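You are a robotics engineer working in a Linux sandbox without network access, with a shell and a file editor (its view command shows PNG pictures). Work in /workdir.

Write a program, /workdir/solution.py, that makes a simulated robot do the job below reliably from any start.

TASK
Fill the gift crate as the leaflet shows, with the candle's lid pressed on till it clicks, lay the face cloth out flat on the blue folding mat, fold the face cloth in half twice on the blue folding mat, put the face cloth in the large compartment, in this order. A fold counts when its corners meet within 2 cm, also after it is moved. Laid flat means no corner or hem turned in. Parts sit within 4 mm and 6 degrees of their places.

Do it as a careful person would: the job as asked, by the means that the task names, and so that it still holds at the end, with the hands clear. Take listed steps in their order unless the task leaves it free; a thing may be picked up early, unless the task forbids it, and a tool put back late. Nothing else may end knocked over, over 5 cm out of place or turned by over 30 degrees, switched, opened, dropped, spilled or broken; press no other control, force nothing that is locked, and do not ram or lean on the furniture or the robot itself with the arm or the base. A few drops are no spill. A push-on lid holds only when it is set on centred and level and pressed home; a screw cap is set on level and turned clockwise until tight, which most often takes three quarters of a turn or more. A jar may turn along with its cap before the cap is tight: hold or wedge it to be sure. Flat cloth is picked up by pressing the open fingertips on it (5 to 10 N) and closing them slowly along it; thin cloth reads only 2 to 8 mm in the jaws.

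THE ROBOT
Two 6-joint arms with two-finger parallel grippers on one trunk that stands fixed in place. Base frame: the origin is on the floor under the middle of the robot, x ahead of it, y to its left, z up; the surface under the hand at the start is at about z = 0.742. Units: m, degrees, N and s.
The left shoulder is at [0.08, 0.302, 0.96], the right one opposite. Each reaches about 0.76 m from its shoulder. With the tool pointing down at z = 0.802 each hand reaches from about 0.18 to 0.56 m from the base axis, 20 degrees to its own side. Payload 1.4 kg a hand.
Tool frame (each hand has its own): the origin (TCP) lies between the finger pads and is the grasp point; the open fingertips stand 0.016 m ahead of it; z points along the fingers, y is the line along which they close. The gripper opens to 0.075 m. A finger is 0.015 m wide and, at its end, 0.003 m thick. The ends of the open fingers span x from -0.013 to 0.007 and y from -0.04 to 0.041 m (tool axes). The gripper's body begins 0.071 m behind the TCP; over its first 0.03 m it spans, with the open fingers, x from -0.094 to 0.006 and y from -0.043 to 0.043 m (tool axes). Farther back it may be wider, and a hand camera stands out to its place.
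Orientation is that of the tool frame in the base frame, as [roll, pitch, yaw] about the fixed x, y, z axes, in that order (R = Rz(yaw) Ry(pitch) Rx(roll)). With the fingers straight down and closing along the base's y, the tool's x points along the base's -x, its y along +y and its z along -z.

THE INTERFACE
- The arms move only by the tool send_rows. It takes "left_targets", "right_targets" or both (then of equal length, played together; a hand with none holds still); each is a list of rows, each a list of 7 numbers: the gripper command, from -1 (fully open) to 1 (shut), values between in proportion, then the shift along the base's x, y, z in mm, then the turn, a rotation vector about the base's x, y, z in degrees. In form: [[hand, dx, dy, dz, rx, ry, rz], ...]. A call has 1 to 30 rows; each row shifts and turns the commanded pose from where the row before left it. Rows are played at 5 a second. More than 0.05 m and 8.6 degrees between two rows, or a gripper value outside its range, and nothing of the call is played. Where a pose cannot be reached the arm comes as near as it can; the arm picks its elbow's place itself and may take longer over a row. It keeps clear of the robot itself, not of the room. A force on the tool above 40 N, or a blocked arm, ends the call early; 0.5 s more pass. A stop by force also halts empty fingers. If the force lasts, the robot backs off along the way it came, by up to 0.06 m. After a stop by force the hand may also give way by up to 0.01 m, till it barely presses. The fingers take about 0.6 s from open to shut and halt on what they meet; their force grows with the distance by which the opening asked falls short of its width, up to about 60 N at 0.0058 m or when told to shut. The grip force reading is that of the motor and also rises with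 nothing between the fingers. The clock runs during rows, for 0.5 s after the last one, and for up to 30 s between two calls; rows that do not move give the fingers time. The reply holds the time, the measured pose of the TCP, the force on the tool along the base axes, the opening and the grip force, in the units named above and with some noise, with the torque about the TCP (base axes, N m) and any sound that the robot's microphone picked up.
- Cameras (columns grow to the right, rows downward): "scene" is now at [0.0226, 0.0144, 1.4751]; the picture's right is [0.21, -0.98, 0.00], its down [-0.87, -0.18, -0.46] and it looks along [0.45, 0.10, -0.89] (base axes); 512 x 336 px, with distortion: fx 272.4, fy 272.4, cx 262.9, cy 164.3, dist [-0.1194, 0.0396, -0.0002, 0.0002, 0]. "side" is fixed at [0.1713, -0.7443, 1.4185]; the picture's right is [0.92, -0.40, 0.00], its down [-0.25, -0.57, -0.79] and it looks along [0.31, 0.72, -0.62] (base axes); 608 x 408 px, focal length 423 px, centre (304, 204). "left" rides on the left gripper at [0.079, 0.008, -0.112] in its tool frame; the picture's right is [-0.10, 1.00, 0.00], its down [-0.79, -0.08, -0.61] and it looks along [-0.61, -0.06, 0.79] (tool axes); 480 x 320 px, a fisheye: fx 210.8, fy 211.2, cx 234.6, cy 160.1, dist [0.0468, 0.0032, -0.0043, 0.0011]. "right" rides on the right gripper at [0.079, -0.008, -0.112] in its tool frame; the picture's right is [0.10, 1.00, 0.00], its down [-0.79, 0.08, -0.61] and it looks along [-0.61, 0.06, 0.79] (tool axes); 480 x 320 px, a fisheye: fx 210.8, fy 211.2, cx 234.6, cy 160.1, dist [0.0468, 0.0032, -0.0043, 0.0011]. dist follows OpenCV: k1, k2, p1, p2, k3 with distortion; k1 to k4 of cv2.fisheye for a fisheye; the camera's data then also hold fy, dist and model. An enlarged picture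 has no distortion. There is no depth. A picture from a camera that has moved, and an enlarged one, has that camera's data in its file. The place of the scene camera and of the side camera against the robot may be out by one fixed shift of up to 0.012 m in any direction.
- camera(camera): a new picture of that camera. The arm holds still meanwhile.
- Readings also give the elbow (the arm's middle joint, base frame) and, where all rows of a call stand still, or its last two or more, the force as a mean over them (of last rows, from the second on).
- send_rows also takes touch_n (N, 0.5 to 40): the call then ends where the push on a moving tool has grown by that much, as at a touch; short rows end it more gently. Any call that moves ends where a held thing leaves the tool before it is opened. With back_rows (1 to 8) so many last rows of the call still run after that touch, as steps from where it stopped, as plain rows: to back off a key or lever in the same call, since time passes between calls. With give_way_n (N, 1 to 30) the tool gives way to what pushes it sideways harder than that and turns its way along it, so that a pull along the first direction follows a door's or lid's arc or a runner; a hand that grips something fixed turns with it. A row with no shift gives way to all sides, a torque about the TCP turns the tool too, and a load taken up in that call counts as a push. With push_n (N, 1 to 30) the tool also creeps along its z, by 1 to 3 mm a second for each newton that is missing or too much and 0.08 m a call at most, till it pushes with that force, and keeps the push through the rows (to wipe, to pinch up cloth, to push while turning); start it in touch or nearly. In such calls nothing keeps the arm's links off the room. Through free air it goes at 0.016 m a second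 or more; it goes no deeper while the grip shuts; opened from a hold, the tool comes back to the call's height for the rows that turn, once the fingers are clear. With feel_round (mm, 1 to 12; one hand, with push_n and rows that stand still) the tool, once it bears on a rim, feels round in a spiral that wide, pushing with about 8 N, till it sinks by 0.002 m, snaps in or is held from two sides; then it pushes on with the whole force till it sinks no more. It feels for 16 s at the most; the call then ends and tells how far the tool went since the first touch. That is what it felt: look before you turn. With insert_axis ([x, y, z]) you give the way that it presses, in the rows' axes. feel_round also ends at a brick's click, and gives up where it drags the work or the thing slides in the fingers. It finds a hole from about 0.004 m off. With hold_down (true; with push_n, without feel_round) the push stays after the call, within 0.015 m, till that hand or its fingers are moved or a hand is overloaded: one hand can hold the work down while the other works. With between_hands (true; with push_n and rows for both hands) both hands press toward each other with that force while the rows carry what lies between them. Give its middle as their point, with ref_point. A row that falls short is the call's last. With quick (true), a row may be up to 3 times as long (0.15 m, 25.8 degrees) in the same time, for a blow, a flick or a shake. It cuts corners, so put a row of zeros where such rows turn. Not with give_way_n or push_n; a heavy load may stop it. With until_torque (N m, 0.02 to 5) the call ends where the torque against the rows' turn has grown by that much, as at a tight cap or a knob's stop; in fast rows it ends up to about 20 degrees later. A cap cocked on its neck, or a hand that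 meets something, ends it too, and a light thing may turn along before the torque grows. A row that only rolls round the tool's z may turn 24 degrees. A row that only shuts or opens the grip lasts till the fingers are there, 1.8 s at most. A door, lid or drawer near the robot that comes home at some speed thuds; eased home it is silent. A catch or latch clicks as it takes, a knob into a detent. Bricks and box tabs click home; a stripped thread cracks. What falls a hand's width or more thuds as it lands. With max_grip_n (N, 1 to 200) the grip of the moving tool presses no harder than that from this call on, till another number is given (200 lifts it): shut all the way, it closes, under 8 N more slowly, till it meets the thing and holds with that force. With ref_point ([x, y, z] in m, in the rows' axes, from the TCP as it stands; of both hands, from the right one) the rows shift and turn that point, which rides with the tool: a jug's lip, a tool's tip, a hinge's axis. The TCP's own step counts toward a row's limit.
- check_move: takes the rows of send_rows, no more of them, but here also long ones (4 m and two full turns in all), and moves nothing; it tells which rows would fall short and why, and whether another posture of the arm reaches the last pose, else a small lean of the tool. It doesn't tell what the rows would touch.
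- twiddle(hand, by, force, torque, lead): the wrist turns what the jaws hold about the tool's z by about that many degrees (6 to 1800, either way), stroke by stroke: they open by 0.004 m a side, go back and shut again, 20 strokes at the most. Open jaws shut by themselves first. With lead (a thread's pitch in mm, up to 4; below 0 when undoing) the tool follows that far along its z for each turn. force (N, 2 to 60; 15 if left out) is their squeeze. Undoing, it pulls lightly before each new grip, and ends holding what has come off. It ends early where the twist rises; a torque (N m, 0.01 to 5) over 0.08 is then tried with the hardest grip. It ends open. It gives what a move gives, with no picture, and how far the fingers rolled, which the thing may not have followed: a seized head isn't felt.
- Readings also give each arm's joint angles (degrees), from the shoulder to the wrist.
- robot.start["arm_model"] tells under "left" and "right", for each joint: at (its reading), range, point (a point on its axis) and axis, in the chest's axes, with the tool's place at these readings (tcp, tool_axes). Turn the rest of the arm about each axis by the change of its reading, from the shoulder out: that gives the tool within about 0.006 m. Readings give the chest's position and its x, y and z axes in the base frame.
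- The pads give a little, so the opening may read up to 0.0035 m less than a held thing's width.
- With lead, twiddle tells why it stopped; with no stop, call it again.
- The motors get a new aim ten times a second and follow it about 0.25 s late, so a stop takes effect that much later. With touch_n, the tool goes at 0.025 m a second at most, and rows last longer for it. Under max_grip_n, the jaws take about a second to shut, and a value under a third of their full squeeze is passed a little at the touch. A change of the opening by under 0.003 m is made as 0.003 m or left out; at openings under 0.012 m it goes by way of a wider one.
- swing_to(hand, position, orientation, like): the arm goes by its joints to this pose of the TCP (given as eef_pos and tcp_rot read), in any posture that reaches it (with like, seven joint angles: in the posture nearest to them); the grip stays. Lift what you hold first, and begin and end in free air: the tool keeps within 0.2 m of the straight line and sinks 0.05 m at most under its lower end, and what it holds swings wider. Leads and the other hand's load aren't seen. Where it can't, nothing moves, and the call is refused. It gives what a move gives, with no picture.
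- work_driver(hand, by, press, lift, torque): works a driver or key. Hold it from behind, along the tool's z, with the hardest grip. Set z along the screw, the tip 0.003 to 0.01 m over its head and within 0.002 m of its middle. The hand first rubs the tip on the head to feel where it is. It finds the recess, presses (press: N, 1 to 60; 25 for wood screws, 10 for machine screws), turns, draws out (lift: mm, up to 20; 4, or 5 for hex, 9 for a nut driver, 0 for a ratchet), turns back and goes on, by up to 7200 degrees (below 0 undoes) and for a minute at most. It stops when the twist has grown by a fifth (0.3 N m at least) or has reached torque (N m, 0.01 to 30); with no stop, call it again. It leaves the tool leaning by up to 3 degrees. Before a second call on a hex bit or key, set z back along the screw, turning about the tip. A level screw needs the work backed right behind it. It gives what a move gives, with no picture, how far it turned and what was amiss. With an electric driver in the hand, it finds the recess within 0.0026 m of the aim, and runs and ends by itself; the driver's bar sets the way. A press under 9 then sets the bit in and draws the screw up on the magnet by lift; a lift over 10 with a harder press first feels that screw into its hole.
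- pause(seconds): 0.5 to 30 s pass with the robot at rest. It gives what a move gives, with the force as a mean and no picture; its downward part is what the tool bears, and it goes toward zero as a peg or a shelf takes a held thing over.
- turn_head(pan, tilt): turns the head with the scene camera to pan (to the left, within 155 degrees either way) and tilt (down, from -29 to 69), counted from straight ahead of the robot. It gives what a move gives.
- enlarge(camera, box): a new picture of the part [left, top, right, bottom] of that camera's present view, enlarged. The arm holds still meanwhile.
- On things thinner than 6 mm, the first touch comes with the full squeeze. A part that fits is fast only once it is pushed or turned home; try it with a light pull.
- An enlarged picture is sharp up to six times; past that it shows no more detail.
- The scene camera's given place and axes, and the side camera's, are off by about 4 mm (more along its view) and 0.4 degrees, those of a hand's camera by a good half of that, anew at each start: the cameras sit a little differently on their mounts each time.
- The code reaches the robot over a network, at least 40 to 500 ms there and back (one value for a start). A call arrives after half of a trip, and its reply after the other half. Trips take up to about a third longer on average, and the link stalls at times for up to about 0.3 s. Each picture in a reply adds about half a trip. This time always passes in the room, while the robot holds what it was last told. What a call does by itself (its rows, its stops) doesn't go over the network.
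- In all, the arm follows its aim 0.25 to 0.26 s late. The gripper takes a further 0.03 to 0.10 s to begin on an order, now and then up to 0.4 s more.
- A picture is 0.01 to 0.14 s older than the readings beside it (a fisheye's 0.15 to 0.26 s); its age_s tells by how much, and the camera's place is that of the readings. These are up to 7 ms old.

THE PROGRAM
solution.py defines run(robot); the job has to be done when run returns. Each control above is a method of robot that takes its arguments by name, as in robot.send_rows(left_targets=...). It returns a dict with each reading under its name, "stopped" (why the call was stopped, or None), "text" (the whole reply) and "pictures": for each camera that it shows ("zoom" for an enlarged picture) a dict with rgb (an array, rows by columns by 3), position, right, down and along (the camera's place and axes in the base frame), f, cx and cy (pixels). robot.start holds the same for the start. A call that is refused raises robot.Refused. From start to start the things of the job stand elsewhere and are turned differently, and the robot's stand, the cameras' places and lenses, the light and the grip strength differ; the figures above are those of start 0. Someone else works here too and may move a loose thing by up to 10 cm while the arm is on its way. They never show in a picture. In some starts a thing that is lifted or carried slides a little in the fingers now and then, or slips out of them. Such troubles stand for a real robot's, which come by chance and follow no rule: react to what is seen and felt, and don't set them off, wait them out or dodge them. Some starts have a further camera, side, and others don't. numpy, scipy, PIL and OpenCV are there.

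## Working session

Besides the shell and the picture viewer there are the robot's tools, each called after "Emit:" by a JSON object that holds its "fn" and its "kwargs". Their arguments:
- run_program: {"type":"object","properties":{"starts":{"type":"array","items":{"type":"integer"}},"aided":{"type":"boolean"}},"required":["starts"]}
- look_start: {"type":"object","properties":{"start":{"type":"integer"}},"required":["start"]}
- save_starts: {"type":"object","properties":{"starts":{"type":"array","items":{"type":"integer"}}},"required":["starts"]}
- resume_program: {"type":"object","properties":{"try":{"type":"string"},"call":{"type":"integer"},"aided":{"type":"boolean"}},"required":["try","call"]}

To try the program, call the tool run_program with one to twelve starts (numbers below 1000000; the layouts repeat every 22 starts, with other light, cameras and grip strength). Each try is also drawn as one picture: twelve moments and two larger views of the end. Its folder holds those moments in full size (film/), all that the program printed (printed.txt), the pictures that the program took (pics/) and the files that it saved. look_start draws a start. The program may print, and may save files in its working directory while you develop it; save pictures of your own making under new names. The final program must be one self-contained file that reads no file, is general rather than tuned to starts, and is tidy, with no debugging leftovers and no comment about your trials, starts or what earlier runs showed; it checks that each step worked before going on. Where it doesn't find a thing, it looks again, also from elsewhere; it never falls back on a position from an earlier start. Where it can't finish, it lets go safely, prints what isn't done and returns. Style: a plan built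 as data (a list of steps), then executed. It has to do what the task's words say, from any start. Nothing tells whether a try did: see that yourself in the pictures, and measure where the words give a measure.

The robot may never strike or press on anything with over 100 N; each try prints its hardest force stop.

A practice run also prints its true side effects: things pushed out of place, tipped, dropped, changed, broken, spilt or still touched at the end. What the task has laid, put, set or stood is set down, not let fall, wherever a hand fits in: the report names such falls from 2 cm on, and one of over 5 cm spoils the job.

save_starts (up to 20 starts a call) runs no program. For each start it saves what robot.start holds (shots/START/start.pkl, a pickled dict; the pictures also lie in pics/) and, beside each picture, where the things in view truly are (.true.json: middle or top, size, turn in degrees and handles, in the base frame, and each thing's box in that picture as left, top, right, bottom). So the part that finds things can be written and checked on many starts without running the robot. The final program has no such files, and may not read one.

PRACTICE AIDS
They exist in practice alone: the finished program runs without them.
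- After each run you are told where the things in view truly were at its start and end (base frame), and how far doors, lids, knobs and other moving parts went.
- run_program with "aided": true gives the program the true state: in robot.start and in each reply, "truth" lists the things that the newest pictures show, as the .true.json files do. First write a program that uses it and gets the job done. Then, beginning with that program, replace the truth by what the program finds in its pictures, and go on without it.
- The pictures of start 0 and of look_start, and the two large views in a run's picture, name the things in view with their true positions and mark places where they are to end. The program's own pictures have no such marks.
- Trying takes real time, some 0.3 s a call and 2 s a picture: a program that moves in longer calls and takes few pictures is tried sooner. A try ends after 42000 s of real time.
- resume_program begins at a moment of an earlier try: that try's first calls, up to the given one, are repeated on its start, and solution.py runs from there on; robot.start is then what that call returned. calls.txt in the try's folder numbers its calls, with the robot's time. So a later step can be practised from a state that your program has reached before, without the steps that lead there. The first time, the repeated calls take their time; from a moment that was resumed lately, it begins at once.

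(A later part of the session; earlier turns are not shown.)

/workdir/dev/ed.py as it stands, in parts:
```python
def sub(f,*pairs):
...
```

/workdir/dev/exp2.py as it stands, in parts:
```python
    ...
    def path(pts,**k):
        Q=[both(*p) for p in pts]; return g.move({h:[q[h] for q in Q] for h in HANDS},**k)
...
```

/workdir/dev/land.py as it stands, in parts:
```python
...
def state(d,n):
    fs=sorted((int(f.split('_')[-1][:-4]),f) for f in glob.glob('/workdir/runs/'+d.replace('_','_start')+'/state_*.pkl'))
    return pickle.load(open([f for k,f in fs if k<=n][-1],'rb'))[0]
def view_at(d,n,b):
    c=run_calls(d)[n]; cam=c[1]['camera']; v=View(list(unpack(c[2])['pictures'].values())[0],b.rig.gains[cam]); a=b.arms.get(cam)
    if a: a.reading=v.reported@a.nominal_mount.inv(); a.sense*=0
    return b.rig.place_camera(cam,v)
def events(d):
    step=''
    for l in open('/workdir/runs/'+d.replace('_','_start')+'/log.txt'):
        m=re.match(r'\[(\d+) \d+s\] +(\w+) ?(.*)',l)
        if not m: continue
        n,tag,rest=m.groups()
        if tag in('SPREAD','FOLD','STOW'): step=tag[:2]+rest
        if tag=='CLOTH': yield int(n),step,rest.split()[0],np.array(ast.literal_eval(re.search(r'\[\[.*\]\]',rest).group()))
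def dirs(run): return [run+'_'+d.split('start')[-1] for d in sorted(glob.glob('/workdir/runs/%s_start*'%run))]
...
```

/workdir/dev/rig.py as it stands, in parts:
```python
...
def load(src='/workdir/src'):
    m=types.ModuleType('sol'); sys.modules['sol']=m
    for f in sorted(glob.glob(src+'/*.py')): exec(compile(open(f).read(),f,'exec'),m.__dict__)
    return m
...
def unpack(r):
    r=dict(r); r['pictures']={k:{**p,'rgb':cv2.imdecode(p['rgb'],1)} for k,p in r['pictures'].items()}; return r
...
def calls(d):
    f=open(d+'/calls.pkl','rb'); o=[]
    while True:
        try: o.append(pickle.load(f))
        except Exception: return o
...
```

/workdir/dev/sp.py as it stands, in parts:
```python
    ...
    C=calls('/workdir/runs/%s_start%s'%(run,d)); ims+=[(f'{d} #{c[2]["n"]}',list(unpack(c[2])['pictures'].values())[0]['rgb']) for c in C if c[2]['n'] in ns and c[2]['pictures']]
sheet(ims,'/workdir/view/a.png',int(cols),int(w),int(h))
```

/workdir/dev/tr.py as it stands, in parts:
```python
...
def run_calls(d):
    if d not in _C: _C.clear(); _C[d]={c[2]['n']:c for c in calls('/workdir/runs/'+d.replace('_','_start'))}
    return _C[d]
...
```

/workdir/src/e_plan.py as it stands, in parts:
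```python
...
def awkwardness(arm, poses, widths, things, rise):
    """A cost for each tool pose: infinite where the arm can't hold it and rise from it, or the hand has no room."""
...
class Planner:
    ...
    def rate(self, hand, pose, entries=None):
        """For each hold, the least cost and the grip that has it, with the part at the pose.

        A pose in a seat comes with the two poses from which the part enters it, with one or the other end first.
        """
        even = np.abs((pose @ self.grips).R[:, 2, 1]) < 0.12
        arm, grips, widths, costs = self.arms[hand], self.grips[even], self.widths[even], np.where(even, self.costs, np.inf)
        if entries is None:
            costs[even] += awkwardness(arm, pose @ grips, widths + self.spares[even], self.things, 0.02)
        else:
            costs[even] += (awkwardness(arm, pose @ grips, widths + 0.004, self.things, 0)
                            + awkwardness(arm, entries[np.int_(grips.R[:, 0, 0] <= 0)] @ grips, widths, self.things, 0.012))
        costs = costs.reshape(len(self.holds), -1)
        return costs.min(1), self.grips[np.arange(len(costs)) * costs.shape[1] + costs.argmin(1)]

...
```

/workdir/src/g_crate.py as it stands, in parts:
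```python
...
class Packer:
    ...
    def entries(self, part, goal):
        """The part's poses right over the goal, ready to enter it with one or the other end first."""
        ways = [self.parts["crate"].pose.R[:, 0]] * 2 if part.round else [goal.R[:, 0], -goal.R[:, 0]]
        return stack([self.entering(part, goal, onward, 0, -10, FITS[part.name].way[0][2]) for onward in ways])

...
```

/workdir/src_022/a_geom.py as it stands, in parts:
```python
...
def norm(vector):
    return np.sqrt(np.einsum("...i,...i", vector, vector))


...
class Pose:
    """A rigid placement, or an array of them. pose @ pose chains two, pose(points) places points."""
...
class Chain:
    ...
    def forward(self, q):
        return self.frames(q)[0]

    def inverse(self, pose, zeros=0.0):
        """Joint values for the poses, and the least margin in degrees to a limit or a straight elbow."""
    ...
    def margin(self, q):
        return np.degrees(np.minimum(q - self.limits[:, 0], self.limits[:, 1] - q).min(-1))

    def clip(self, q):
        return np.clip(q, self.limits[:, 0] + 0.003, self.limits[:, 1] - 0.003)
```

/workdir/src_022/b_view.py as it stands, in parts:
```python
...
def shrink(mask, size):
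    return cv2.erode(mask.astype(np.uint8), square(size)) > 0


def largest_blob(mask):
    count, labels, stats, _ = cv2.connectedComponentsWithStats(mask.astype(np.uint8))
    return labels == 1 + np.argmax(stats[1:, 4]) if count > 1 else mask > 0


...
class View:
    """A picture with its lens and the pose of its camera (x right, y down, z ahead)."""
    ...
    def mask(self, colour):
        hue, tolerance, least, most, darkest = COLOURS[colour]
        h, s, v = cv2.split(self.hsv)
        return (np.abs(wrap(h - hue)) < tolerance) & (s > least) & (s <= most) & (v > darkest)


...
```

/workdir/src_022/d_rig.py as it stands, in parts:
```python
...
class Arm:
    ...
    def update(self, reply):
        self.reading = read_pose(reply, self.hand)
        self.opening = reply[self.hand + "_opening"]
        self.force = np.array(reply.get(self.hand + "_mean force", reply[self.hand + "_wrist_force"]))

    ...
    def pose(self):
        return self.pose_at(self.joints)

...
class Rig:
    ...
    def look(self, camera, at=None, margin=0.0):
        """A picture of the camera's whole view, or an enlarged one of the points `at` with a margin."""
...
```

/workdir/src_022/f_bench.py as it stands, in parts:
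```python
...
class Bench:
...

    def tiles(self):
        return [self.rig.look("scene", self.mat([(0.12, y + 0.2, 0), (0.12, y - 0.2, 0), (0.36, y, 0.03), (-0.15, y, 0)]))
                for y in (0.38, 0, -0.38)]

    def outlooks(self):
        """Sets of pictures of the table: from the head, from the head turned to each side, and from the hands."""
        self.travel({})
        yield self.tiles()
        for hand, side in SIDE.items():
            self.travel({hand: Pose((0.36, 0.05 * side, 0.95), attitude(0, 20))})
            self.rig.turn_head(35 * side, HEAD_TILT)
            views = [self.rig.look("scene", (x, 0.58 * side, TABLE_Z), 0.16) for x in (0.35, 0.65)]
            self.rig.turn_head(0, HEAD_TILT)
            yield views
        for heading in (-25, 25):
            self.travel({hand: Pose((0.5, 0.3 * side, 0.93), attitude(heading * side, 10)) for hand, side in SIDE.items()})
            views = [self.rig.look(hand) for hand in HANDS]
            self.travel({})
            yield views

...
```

```bash
cd /workdir/dev; sed -n '/^class Chain/,$p' ../src/a_geom.py; python - <<'E'
from land import *
C=run_calls('022_273'); b=state('022_273',270); a=b.arms['right']; print(np.degrees(a.errors[:6]).round(1),a.errors[6:12])
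for n in (270,272,274,297,299):
    r=C[n][2]; a.update(r); a.sense*=0
    q,m=a.chain.inverse(a.reading); print(n,np.degrees(q).round(1),r['right_joint angles'],m.round(1),((a.chain.forward(q).p-a.reading.p)*1000).round(1),((a.pose.p-a.reading.p)*1000).round(1))
E
```

```text
class Chain:
    """Closed-form kinematics of one arm (yaw, three pitches, wrist yaw, roll), from its arm model.

    Joint values are in radians, counted from the posture in which the model was given.
    """

    STRAIGHT = np.cos(np.radians(15))

    def __init__(self, model, chest):
        used = [i for i, axis in enumerate(model["axis"]) if norm(axis) > 0.5]
        self.axes = unit(np.array(model["axis"])[used])
        self.points = np.array(model["point"])[used] + chest
        self.tool = Pose(np.array(model["tcp"]) + chest, orthonormal(np.array(model["tool_axes"]).T))
        self.limits = np.radians(np.array(model["range"])[used] - np.array(model["at"])[used, None])
        self.base = self.points[0]
        self.side = unit(at_height(self.axes[1], 0))
        self.axes[1:4] = self.side
        self.axes[5] = self.tool.R[:, 2] * np.sign(self.axes[5] @ self.tool.R[:, 2])
        self.out = np.cross(self.side, UP)
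        roll_axis = self.tool.R[:, 2]
        wrist = self.points[5] + roll_axis * ((self.points[4] - self.points[5]) @ roll_axis)
        wrist -= self.side * ((wrist - self.base) @ self.side)
        self.points[4:] = wrist
        self.wrist = self.tool.local(wrist)
        flat = (self.points[1:5] - self.base) @ (UP + 1j * self.out)
        self.shoulder, self.links = flat[0], np.diff(flat)

    def frames(self, q):
        """The tool's pose, and a point and the direction of each joint's axis."""
        R, t = np.eye(3), np.zeros(3)
        points, axes = np.empty((6, 3)), np.empty((6, 3))
        for i in range(6):
            points[i], axes[i] = R @ self.points[i] + t, R @ self.axes[i]
            R = R @ rotation(self.axes[i] * q[i])
            t = points[i] - R @ self.points[i]
        return Pose(t, R) @ self.tool, points, axes

    def forward(self, q):
        return self.frames(q)[0]

    def inverse(self, pose, zeros=0.0):
        """Joint values for the poses, and the least margin in degrees to a limit or a straight elbow."""
        wrist = pose.R @ self.wrist + pose.p - self.base
        out = unit(wrist * (1, 1, 0))
        side, plane, first_plane = np.cross(UP, out), UP + 1j * out, UP + 1j * self.out
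        x, y, z = np.moveaxis(pose.R, -1, 0)
        x0, y0, z0 = self.tool.R.T
        pitch = np.angle(dot(z, plane) / (z0 @ first_plane))
        span = dot(wrist, plane) - self.shoulder - self.links[2] * np.exp(1j * pitch)
        upper, fore = np.abs(self.links[:2])
        cosine = (abs(span) ** 2 - upper ** 2 - fore ** 2) / (2 * upper * fore)
        bend = np.arccos(np.clip(cosine, -1, self.STRAIGHT))
        lift = np.angle(span) - np.angle(upper + fore * np.exp(1j * bend))
        shoulder = lift - np.angle(self.links[0])
        elbow = lift + bend - np.angle(self.links[1]) - shoulder
        hinge0 = self.axes[4]
        hinge = (np.conj((hinge0 @ first_plane) * np.exp(1j * pitch))[..., None] * plane).real
        q = np.stack([np.arctan2(out @ self.side, out @ self.out) * self.axes[0, 2],
                      shoulder, elbow, pitch - shoulder - elbow,
                      (np.arcsin(np.clip(dot(z, side), -1, 1)) - np.arcsin(z0 @ self.side))
                      * np.sign(np.cross(hinge0, z0) @ self.side),
                      np.angle((hinge0 @ (x0 + 1j * y0)) / dot(hinge, x + 1j * y)) * np.sign(self.axes[5] @ z0)], -1)
        q = q - zeros
        return q, np.minimum(self.margin(q), np.degrees(0.7 * bend - 10 * np.maximum(cosine - self.STRAIGHT, 0)) - 10.5)

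    def margin(self, q):
        return np.degrees(np.minimum(q - self.limits[:, 0], self.limits[:, 1] - q).min(-1))

    def clip(self, q):
        return np.clip(q, self.limits[:, 0] + 0.003, self.limits[:, 1] - 0.003)
[-0.6  0.1  0.   4.4  0.1 -1. ] [ 0.0028  0.001   0.0434  0.0008 -0.0065 -0.0049]
270 [-40.2  41.2 -43.9 -12.9 -24.7 -71.5] [-6.0, 62.4, 0.0, 39.1, 62.3, 65.0, -37.8] 7.4 [-0. -0. -0.] [-16.9 -10.8  -8. ]
272 [-40.3  45.5 -51.   -9.3 -24.7 -72.2] [-6.1, 66.9, 0.0, 31.9, 65.9, 64.9, -38.5] 2.4 [-0. -0. -0.] [-16.9 -10.8  -7.8]
274 [-40.5  47.8 -54.4  -7.9 -25.5 -72.5] [-6.3, 69.8, 0.0, 27.0, 68.0, 64.2, -38.7] -3.3 [-0.7  0.1 -0.2] [-17.6 -10.7  -7.9]
297 [-34.7  30.5 -25.9 -29.7   0.1 -33.4] [-0.5, 51.7, 0.0, 57.3, 45.3, 89.8, 0.3] 20.0 [-0. -0. -0.] [-17.6 -12.7 -10.2]
299 [-34.9  31.1 -25.4 -31.    0.6 -32.9] [-0.8, 52.3, 0.0, 57.8, 44.0, 90.2, 0.7] 20.3 [ 0. -0.  0.] [-17.6 -12.7 -10.3]
```

```bash
cd /workdir/dev; python - <<'E'
from ed import sub
sub('src/e_plan.py',
('            costs[even] += (awkwardness(arm, pose @ grips, widths + 0.004','        costs = costs.reshape'),
'''            tools = entries[np.int_(grips.R[:, 0, 0] <= 0)] @ grips
            costs[even] += (awkwardness(arm, pose @ grips, widths + 0.004, self.things, 0)
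                            + awkwardness(arm, tools, widths, self.things, 0.012) + np.clip(14 - arm.margin(tools), 0, 9) / 2)
''')
sub('src/f_bench.py',
'''    def tiles(self):
        return [self.rig.look("scene", self.mat([(0.12, y + 0.2, 0), (0.12, y - 0.2, 0), (0.36, y, 0.03), (-0.15, y, 0)]))
''','''    def tiles(self, x=0.12):
        return [self.rig.look("scene", self.mat([(x, y + 0.2, 0), (x, y - 0.2, 0), (x + 0.24, y, 0.03), (x - 0.27, y, 0)]))
''',
'''        yield self.tiles()
''','''        yield self.tiles()
        yield self.tiles(0.36 - self.mat.p[0]) + [self.rig.look("scene")]
''')
E
for s in 269 280 265; do grep -A40 "FOLD 2" ../runs/022_start$s/log.txt | grep -E "PERFORM|shift|CLOTH|lined|carried|quad" | sed '/CLOTH released/q' | tail -9 | sed 's/ top.*//; s/, /,/g'| cut -c1-130; grep -B3 "FOLD 2" ../runs/022_start$s/log.txt | grep -E "quad|CLOTH"| sed 's/, /,/g' | cut -c1-90; done; python sp.py 022 FO2:loo 5 310 215 265 269 270 280 283; cp ../view/a.png ../view/b.png;  python sp.py 022 ST:loo 5 310 215 265 269 270 280; python mont.py ../view/c.png 1 1 ../view/b.png ../view/a.png
```

```text
[294 447s] PERFORM r 3.1 [-73,-101] -86/-13/10 > [-83,148,22] -87/10/2
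[296 452s]   shift [0,1]
[301 460s]  CLOTH pinched [[-147,140,3],[-112,-135,3],[-118,-126,13],[-138,142,13]]
[302 463s]   carried r o 3.7 F [-2. -3.  0.] tip [-82,124,76]
[303 463s]  CLOTH carried [[-147,140,3],[-102,82,69],[-131,135,82],[-138,142,13]]
[305 465s]   shift [-3,-3]
[306 467s]   lined r o 3.7 F [-3. -2.  2.] tip [-89,143,24]
[309 471s]  CLOTH released [[-145,142,3],[-140,166,16],[-135,176,2],[-137,144,8]]
[294 447s]  CLOTH look [[-145,146,3],[-126,-128,4],[-127,-120,12],[-137,149,13]] top 14 op
[294 447s]   quad [[-144,146],[-125,-126],[12,-124],[-4,153]] area 0.51 corners [(-4,153,0
[350 524s]   quad [[-134,138],[-128,-131],[10,-136],[4,140]] area 0.51 corners [(4,140,0.0),(-134,138,0.2),(-127,-132,0.1),(11,-13
[350 524s] PERFORM r 1.7 [-74,-102] -97/-13/32 > [-76,132,23] -73/29/32
[352 529s]   shift [-1,1]
[358 537s]  CLOTH pinched [[-133,137,3],[-110,-136,3],[-109,-120,34],[-129,136,13]]
[359 540s]   carried r o 4.7 F [-1. -4.  0.] tip [-75,110,80]
[360 540s]  CLOTH carried [[-133,137,3],[-92,68,88],[-115,116,97],[-129,137,13]]
[362 542s]   shift [0,2]
[363 544s]   lined r o 4.7 F [-0. -0.  3.] tip [-73,138,27]
[366 547s]  CLOTH released [[-136,135,3],[-135,162,17],[-123,174,4],[-132,135,10]]
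[337 507s]  CLOTH look [[-133,140,3],[-131,-134,4],[-119,-133,11],[-129,141,13]] top 19 op
[337 507s]   quad [[-132,139],[-130,-133],[11,-138],[6,142]] area 0.52 corners [(6,142,0.0
[313 492s] PERFORM l 1.3 [-79,-97] -103/-13/47 > [-62,147,23] -97/39/32
[315 502s]   shift [-1,-3]
[319 508s]  CLOTH pinched [[-124,149,3],[-124,-128,7],[-125,-122,15],[-117,148,9]]
[320 512s]   carried l o 4.8 F [0. 0. 1.] tip [-64,124,78]
[321 512s]  CLOTH carried [[-124,152,3],[-90,93,100],[-113,134,97],[-117,151,9]]
[323 513s]   shift [-2,-7]
[324 515s]   lined l o 4.8 F [ 0. -1.  2.] tip [-65,140,27]
[327 519s]  CLOTH released [[-123,152,3],[-134,160,17],[-124,170,11],[-116,151,8]]
[313 492s]  CLOTH look [[-123,156,3],[-135,-121,3],[-134,-112,9],[-115,157,8]] top 14 open
[313 492s]   quad [[-122,155],[-133,-119],[3,-130],[18,148]] area 0.51 corners [(18,148,0.
```

View /workdir/view/c.png

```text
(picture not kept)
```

```bash
cd /workdir/dev
cat > looks.py <<'E'
"""all head looks at the cloth, with truth"""
from land import *
def looks(runs,steps=('SP','FO1','FO2','ST')):
    for run in runs:
      for d in dirs(run):
        try: f=open('/workdir/runs/'+d.replace('_','_start')+'/outlines.pkl','rb')
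        except OSError: continue
        O={}
        while True:
            try: o=pickle.load(f); O[o[0]]=o
            except Exception: break
        C=None
        for n,step,k,c in events(d):
            if k=='look' and n in O and (not steps or step in steps):
                C=C or calls('/workdir/runs/'+d.replace('_','_start')); _,pts,g,seat,mat=O[n]
                if 'zoom' not in C[n][2]['pictures']: continue
                yield dict(d=d,n=n,step=step,c=c,call=C[n][2]['pictures'],g=g,seat=seat,mat=mat)
def view(L):
    v=View(unpack({'pictures':L['call']})['pictures']['zoom'],L['g']); v.pose=v.reported@Pose(*L['seat']); return v
def cached(runs):
    o=[]
    for r in runs:
        f='/workdir/view/looks_%s.pkl'%r
        if not os.path.exists(f): pickle.dump(list(looks([r],None)),open(f,'wb'))
        o+=pickle.load(open(f,'rb'))
    return o
def tile(ims,cols,w,h,out='/workdir/view/a.png'):
    S_=np.zeros((-(-len(ims)//cols)*h,cols*w,3),np.uint8)
    for i,(t,im) in enumerate(ims):
        s=min(w/im.shape[1],h/im.shape[0]); im=cv2.resize(im,None,fx=s,fy=s,interpolation=cv2.INTER_AREA)[:h,:w]
        cv2.putText(im,t,(2,12),0,.4,(255,255,255),1); y,x=i//cols*h,i%cols*w; S_[y:y+im.shape[0],x:x+im.shape[1]]=im
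    cv2.imwrite(out,S_[...,::-1])
E
python - <<'E'
from looks import *
A=cached(['019','020','021','022']); print(len(A))
ims=[]
for L in A:
    if L['d'][:3] in('021','022') and L['step']!='SP' and len(ims)<40:
        v=view(L); lg=np.log(cv2.GaussianBlur(v.rgb.mean(2),(0,0),1.5)); ppm=v.focal[0]/norm(v.pose.p-L['mat'][0])/1000
        g=np.hypot(*np.gradient(lg))*ppm; m=shrink(largest_blob(v.mask('cloth')),7); noise=np.median(g[m])
        im=np.uint8(np.clip(g/.08,0,1)*255)[...,None].repeat(3,2)
        ims.append(('%s %s %.1f %.3f'%(L['d'][4:],L['step'],ppm,noise),im))
ims.sort(key=lambda t:t[0][4:7])
tile(ims[6:36],6,260,180)
E
```

```text
223
```

View /workdir/view/a.png

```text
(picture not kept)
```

```bash
cd /workdir; wc src/*.py; cat src/i_cloth.py
```

```text
   210    876   7442 src/a_geom.py
   242   1245  10634 src/b_view.py
   308   2074  16039 src/c_parts.py
   248   1286  11874 src/d_rig.py
   278   2030  14468 src/e_plan.py
   166    948   8420 src/f_bench.py
   334   2098  18289 src/g_crate.py
    85    558   4745 src/h_outline.py
   368   2292  19087 src/i_cloth.py
    50    244   2039 src/j_main.py
  2289  13651 113037 total


# ---------------------------------------------------------------- handling the cloth

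HOVER = 0.07
PINCH_FORCE = 8
RELEASE_WIDTH = 0.046
TURNS = (0, -15, 15, -30, 30, -45, 45)
TUNE = dict(lean=30, inset2=0.084, bite2=0.027, lean2=40, bite=0.019, beyond=0.018)

# the arc of a fold of so many layers: share of the way, and height
ARCS = {1: ((0.05, 0.03), (0.22, 0.07), (0.5, 0.087), (0.72, 0.064), (0.86, 0.042), (0.95, 0.026), (1, 0.014)),
        2: ((0.05, 0.03), (0.22, 0.08), (0.5, 0.105), (0.72, 0.095), (0.9, 0.075), (1, 0.056), (1, 0.022))}


@dataclass
class Nip:
    """A pinch: where the outer finger meets the cloth's edge, the way into the cloth, and how much of it is gathered.

    The inner finger stays on its spot, the anchor, while the outer one pushes the edge up into a ridge against it.
    """
    edge: np.ndarray
    inward: np.ndarray
    bite: float
    layers: int = 1

    def __post_init__(self):
        self.thickness = self.layers * CLOTH_THICKNESS
        self.width = self.bite + max(0.008, self.thickness)
        self.anchor = at_height(self.edge + self.bite * self.inward, MAT_Z)
        self.facing = bearing(-self.inward)
        self.lean = -np.degrees(np.arcsin(self.thickness / self.width))
        self.station = Station(self.anchor - self.width / 2 * self.inward, self.facing, self.lean, (9, 0), self.width)
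        self.closing = self.inward * (self.width / 2 - self.thickness)
        self.least = 0.0015 + 0.002 * np.log2(self.layers)

    def stroke(self, points, facing, lean, give=45, haste=1.0):
        """Stations from this pinch through the points, turning on the way to the facing and the lean."""
        way = np.cumsum(norm(np.diff([self.anchor] + points, axis=0)))
        return [self.station] + [Station(point, self.facing + min(1, 2 * share) * wrap(facing - self.facing),
                                         self.lean + min(1, haste * share) * (lean - self.lean), (30 / self.layers, give))
                                 for point, share in zip(points, way / way[-1])]


class Ridge(Nip):
    """A pinch with both fingers on the cloth, which meet at the anchor and raise a ridge there."""

    def __post_init__(self):
        self.thickness = self.layers * CLOTH_THICKNESS
        self.width, self.anchor, self.facing, self.lean = self.bite, at_height(self.edge, MAT_Z), bearing(-self.inward), 0.0
        self.station = Station(self.anchor + 0.75 * self.thickness * UP, self.facing, 0.0, (3, 0), self.width)
        self.closing = 0 * UP
        self.least = 0.0055


def corner_nip(corner, turn, bite=0.036):
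    """A pinch on the corner that closes along its diagonal, or turned from that by up to 45 degrees."""
    hem = about(UP, 135 * np.sign(turn)) @ corner.outward
    return Nip(corner.point + bite * abs(turn) / 81 * hem, about(UP, turn) @ -corner.outward, bite * (1 - abs(turn) / 270))


def folding(nip, onto, lean, lead):
    """Stations that carry the pinched edge over in an arc and lay it on the one opposite, with a lead for what springs back."""
    points = [nip.anchor + share * (onto.anchor + lead - nip.anchor) + height * UP for share, height in ARCS[nip.layers]]
    return nip.stroke(points, bearing(onto.inward), lean, 30, 1.4)


@dataclass
class Stroke:
    """What one hand does with the cloth: its pinch, the same pinch where the edge is to lie, and its poses on the way there.

    After that it opens and draws off.
    """
    cost: float
    arm: Arm
    nip: Nip
    onto: Nip
    poses: list
    after: list

    def shift(self, offset):
        self.poses, self.after = ([pose.shifted(offset) for pose in poses] for poses in (self.poses, self.after))


def cheapest(strokes):
    """The cheapest of the strokes, or the first that is easy."""
    best = None
    for stroke in strokes:
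        best = stroke if best is None or stroke.cost < best.cost else best
        if best.cost < 1.2:
            break
    return best


class Folder:
    """Spreads, folds and stows the face cloth."""

    def __init__(self, bench):
        self.bench, self.rig, self.arms = bench, bench.rig, bench.arms
        self.crate = bench.parts["crate"]
        self.outline = None

    def spread(self):
        for attempt in range(12):
            self.look(1)
            if self.lies_in(1):
                return
            stalled = attempt % 4 == 3 and self.outline.openness < 0.8
            self.perform(not stalled and self.by_two_corners() or self.by_one_corner(attempt))
        raise Failed("the face cloth does not come out flat")

    def fold(self, layers):
        """Folds the cloth, which lies in so many layers, in half."""
        for _ in range(4):
            self.perform(self.first_fold() if layers == 1 else self.second_fold(), onto_itself=True)
            self.look(2 * layers)
            if self.lies_in(2 * layers):
                return
            if not self.lies_in(layers):
                break
        raise Failed("the corners of the face cloth do not meet")

    def stow(self):
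        for _ in range(4):
            self.perform(self.stowing())
            self.look(4)
            beyond = np.abs(self.crate.pose.local(self.outline.points)[:, :2] - COMPARTMENT[:2]).max()
            if beyond < 0.115 and 0.17 < self.outline.openness < 0.33:
                return
            if not self.lies_in(4):
                break
        raise Failed("the face cloth does not lie folded in the large compartment")

    def look(self, layers):
        """Takes the cloth's outline from the head, with the hands out of the way."""
        self.bench.fixtures["heap"].pose = None
        self.bench.find(self.crate)
        z = MAT_Z + layers * CLOTH_THICKNESS / 2
        for pan in (0, 35, -35):
            try:
                rough = Outline(self.rig.turn_head(pan, HEAD_TILT) if pan else self.rig.look("scene"), z)
                self.outline = Outline(self.rig.look("scene", rough.points, 0.03), z)
                return
            except Failed:
                continue
            finally:
                if pan:
                    self.rig.turn_head(0, HEAD_TILT)
        raise Failed("the face cloth is not to be seen")

    def lies_in(self, layers):
        """Whether the cloth lies on the mat in so many flat layers."""
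        outline, corners = self.outline, self.outline.quad().values()
        beyond = (np.abs(self.bench.mat.local(outline.points)[:, :2]) - MAT_HALF).max()
        if layers == 1:
            return outline.measures(1, 1, 0.022) and beyond < 0.003 and max(corner.flaw for corner in corners) < 2.5
        return beyond < 0.05 and (outline.measures(0.5, 1, 0.024) if layers == 2 else outline.measures(0.52, 0.52, 0.03))

    def by_two_corners(self):
        """The strokes that lay the cloth out by two corners, or first bring one of these within reach; or None."""
        for corners, over in self.hems()[:3]:
            strokes = [self.laying(hand, corners[hand], over) for hand in HANDS]
            worst = max(strokes, key=lambda stroke: stroke.cost)
            side, base, corner = SIDE[worst.arm.hand], worst.arm.chain.base, corners[worst.arm.hand]
            x = np.clip(corner.point[0], 0.3, 0.42)
            spot = np.array([x, base[1] - side * np.sqrt(0.48 ** 2 - (x - base[0]) ** 2), MAT_Z])
            if worst.cost > 2.2 and (corner.point - spot)[1] * side < 0.02 and norm(corner.point - spot) > 0.02:
                stroke = self.trailing(corner, [(corner.point + spot) / 2 + 0.02 * UP, spot + 0.007 * UP])
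                if stroke.cost < np.inf:
                    return [stroke]
            if worst.cost < np.inf:
                return strokes
        return None

    def by_one_corner(self, attempt):
        """The stroke that hangs the cloth from one corner and trails it across the mat, which bares other corners."""
        corners = sorted(self.outline.corners, key=lambda corner: corner.flaw + corner.outward @ direction(137 * attempt) / 2)
        points = list(self.bench.mat([(-0.02, 0.16, 0.33), (-0.02, 0.04, 0.13), (-0.02, -0.08, 0.007)]))
        strokes = (self.trailing(corner, [at_height(corner.point, MAT_Z + 0.15)] + points) for corner in corners)
        return next(([stroke] for stroke in strokes if stroke.cost < np.inf), [])

    def hems(self):
        """Pairs of sharp corners that may be the ends of one hem, best first.

        Each comes as a corner for each hand, and whether the cloth turns over when it is laid out by them.
        """
        corners, hems = self.outline.corners, []
        for i, first in enumerate(corners):
            between = np.inf
            for second in corners[i + 1:] + corners[:i]:
                flaw, gap = max(first.flaw, second.flaw), second.point - first.point
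                if (flaw < min(2.5, between - 0.3) and 0.13 < norm(gap) < 1.07 * CLOTH_SIDE and abs(gap[1]) > 0.08
                        and np.cross(gap, self.outline.middle - first.point)[2] > 0):
                    over = gap[1] < 0
                    # what a fold or a lay has left undone has its free corners at the near end
                    rank = first.flaw + second.flaw - 3 * abs(gap[1]) + over * (0.4 if self.outline.openness > 0.9 else -0.4)
                    hems.append((rank, dict(zip(HANDS, (first, second) if over else (second, first))), over))
                between = min(between, second.flaw)
        return [hem[1:] for hem in sorted(hems, key=lambda hem: hem[0])]

    def plan(self, hand, nip, stations, onto=None, cost=0.0):
        last, outward = stations[-1], -onto.inward if onto else 0 * UP
        after = [replace(last, point=last.point + off, width=RELEASE_WIDTH) for off in (0, 0.02 * outward + 0.015 * UP)]
        effort, poses = plan_stroke(self.arms[hand], stations + after, self.bench.things())
        return Stroke(cost + effort, self.arms[hand], nip, onto, poses[:len(stations)], poses[len(stations):])

    def laying(self, hand, corner, over):
        """The stroke that hangs the cloth from this corner over the mat's near edge and draws it to the far one."""
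        mat, side = self.bench.mat, SIDE[hand]
        place = Corner(mat((CLOTH_SIDE / 2 + 0.002, side * (CLOTH_SIDE / 2 + 0.006) - 0.004, 0)), mat.R @ unit((1, side, 0)), 0)

        def stroke(turn):
            nip, end = corner_nip(corner, turn), corner_nip(place, -turn if over else turn)
            x, y, _ = mat.local(end.anchor)
            lay = list(mat([(-0.13, y, 0.3), (-0.17, y, 0.29), (-0.165, y, 0.25), (-0.11, y, 0.19),
                            (0, y, 0.1), (x - 0.03, y, 0.035), (x, y, CLOTH_THICKNESS + 0.007)]))
            lift = [nip.anchor + 0.04 * UP, at_height(0.6 * nip.anchor + 0.4 * lay[0], MAT_Z + 0.2)]
            return self.plan(hand, nip, nip.stroke(lift + lay, end.facing + 180 * over, 30 * over), end, abs(turn) / 15)

        return cheapest(map(stroke, TURNS[:5]))

    def trailing(self, corner, points):
        """The stroke of either hand that lifts the corner and trails it through the points."""
        way = unit(at_height(points[-1] - points[-2], 0))

        def stroke(hand, turn):
            nip = corner_nip(corner, turn)
            facing = nip.facing + np.clip(wrap(bearing(way) + turn - nip.facing), -45, 45)
            return self.plan(hand, nip, nip.stroke([nip.anchor + 0.02 * UP] + points, facing, 0), cost=abs(turn) / 45)

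        return cheapest(stroke(hand, turn) for turn in TURNS for hand in HANDS)

    def first_fold(self):
        """The strokes that lay the far corners on the near ones."""
        quad = self.outline.quad()

        def stroke(hand, turn):
            nip, onto = corner_nip(quad["far", hand], turn, TUNE["bite"]), corner_nip(quad["near", hand], -turn, TUNE["bite"])
            lead = (0.0015 * SIDE[hand], 0.003 + 0.003 * SIDE[hand], 0)
            return self.plan(hand, nip, folding(nip, onto, TUNE["lean"], lead), onto, abs(turn) / 10)

        return [cheapest(stroke(hand, turn) for turn in TURNS[:5]) for hand in HANDS]

    def side_nip(self, hand, distance, bite, layers):
        """A pinch on the left or right edge of the folded cloth, at that distance from its far end."""
        quad = self.outline.quad()
        far = quad["far", hand].point
        along = unit(far - quad["near", hand].point)
        return Nip(self.outline.nearest(far - distance * along), SIDE[hand] * np.cross(along, UP), bite, layers)

    def second_fold(self):
        """The stroke that lays the right end on the left one, which leaves the crease toward the crate."""
        onto, nip = (self.side_nip(hand, TUNE["inset2"], TUNE["bite2"], 2) for hand in HANDS)
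        arc = folding(nip, onto, TUNE["lean2"], (0.004, TUNE["beyond"], 0))

        def stroke(hand, tilt):
            stations = [replace(station, tilt=(tilt, 12)) for station in arc]
            return self.plan(hand, nip, stations, onto, ((tilt - 17) / 35) ** 2 + 0.5 * (hand == "right"))

        return [min((stroke(hand, tilt) for hand in HANDS for tilt in (17, 25, 32, 40)), key=lambda stroke: stroke.cost)]

    def stowing(self):
        """The stroke that takes the folded cloth by its crease and trails it over the crate's wall."""
        nip, crate = self.side_nip("right", 0.07, 0.036, 4), self.crate.pose
        points = [nip.anchor + 0.05 * UP, nip.anchor + 0.11 * UP - 0.05 * nip.inward]
        points += list(crate([COMPARTMENT + (0, y, z) for y, z in ((0.085, 0.115), (0, 0.08), (-0.037, 0.045), (-0.045, 0.018))]))
        return [self.plan("right", nip, nip.stroke(points, crate.yaw - 90, -10))]

    def perform(self, strokes, onto_itself=False):
        """Carries the strokes out as far as they go, and leaves the hands clear."""
        if max((stroke.cost for stroke in strokes), default=np.inf) == np.inf:
            raise Failed("there is no way to take the face cloth as it lies")
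        try:
            self.pinch(strokes)
            self.carry(strokes, onto_itself)
            if onto_itself:
                self.line_up(strokes)
            self.let_go(strokes)
        except Failed as failure:
            print(f"face cloth: {failure}")
        self.free_hands()

    def pinch(self, strokes):
        """Finds the edge anew from each hand, presses the open fingertips on it and closes them slowly."""
        rig = self.rig
        self.bench.travel({s.arm.hand: s.poses[0].raised(HOVER) for s in strokes},
                          {s.arm.hand: s.nip.width for s in strokes}, ease=4)
        tools = {}
        for s in strokes:
            rig.come_to_rest(s.arm)
            stretch = np.arange(0, len(self.outline.points), 6) if isinstance(s.nip, Ridge) else self.outline.stretch(s.nip.edge, s.nip.inward, 0.045)
            shift = self.outline.shift_in(rig.look(s.arm.hand), stretch, 0.012)
            if shift is None:
                raise Failed("it is no longer where it was")
            tools[s.arm.hand] = s.poses[0].shifted(shift)
        self.bear_down(tools)
        shut = {s.arm.hand: s.arm.aim.shifted(s.nip.closing) for s in strokes}
        felt = [np.clip(s.arm.pose(TIP)[2] - s.poses[0](TIP)[2], -0.004, 0.004) for s in strokes]
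        if rig.move(shut, rows=6, widths=dict.fromkeys(shut, 0.0), rest=1):
            rig.grip(dict.fromkeys(shut, 0.0))
        if any(s.arm.opening < s.nip.least for s in strokes):
            rig.move({hand: tool.raised(0.005) for hand, tool in tools.items()}, rows=3,
                     widths={s.arm.hand: s.nip.width for s in strokes})
            raise Failed("the jaws did not get hold of it %s" % [s.arm.opening for s in strokes])
        for s, height in zip(strokes, felt):
            s.shift(height * UP)
            s.poses[0] = s.arm.pose.raised(0.005)

    def bear_down(self, tools):
        """Lowers the open fingertips to these poses, and on till they press. An arm is stiffer the nearer its hand is."""
        arms = {hand: self.arms[hand] for hand in tools}
        idle = {hand: arm.force[2] for hand, arm in arms.items()}
        give = {hand: norm((tools[hand].p - arm.chain.base)[:2]) ** 2 / 300 for hand, arm in arms.items()}
        ways = {hand: [tool.raised(0.015), tool.raised(0.003 - PINCH_FORCE * give[hand])] for hand, tool in tools.items()}
        if self.rig.move(ways, 0.1, 2, rest=2, max_grip_n=200):
            raise Failed("a hand was stopped on its way to it")
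        for _ in range(3):
            missing = {hand: PINCH_FORCE + idle[hand] - arm.force[2] for hand, arm in arms.items()}
            if max(map(abs, missing.values())) < 2.5:
                break
            self.rig.move({hand: arm.aim.raised(-np.clip(missing[hand] * give[hand], -0.004, 0.006))
                           for hand, arm in arms.items()}, rest=2)

    def carry(self, strokes, onto_itself):
        """Takes the hands through their poses.

        If the cloth slips from one of them, the other still lays it down; a fold that is not nearly done it takes back.
        """
        stopped = self.rig.move({s.arm.hand: s.poses[1:len(s.poses) - 2 * onto_itself] for s in strokes}, 0.15, ease=3)
        if not stopped:
            return
        self.rig.call("pause", seconds=0.5)
        if any(s.arm.opening > 0.001 for s in strokes):
            reached = np.argmin([norm(pose.p - strokes[0].arm.pose.p) for pose in strokes[0].poses[:-1]])
            back = onto_itself and reached < len(strokes[0].poses) - 4
            self.rig.move({s.arm.hand: s.poses[reached::-1] if back else s.poses[reached + 1:] for s in strokes}, 0.15, ease=2)
        raise Failed(stopped)

    def line_up(self, strokes):
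        """Lays the corners where the hands now see the lower ones, which the pinch and the carrying have shifted."""
        self.rig.call("pause", seconds=0.5)
        for s in strokes:
            stretch = self.outline.stretch(s.onto.edge, s.onto.inward, 0.028)
            shift = self.outline.shift_in(self.rig.look(s.arm.hand), stretch, 0.024)
            if shift is not None:
                s.shift(shift)
        self.rig.move({s.arm.hand: s.poses[-2:] for s in strokes}, 0.08, ease=3)

    def let_go(self, strokes):
        opened, off = ({s.arm.hand: s.after[i] for s in strokes} for i in (0, 1))
        self.rig.move(opened, rows=3, rest=3, widths=dict.fromkeys(opened, RELEASE_WIDTH))
        self.rig.move({hand: [pose, pose.raised(0.035)] for hand, pose in off.items()}, 0.08)

    def free_hands(self):
        """Lowers what cloth is still held, opens the jaws and lifts the hands clear."""
        rig = self.rig
        holding = {hand: arm.aim.at_height(MAT_Z + 0.07) for hand, arm in self.arms.items()
                   if arm.width == 0 and arm.opening > 0.001 and arm.pose.p[2] > MAT_Z + 0.09}
        if holding:
            rig.move(holding, 0.12)
        shut = {hand: RELEASE_WIDTH for hand, arm in self.arms.items() if arm.width == 0}
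        if shut:
            rig.grip(shut)
        low = {hand: arm.aim.at_height(MAT_Z + 0.11) for hand, arm in self.arms.items() if arm.aim.p[2] < MAT_Z + 0.1}
        if low:
            rig.move(low, 0.15)
        for arm in self.arms.values():
            rig.take_bearings(arm)
```

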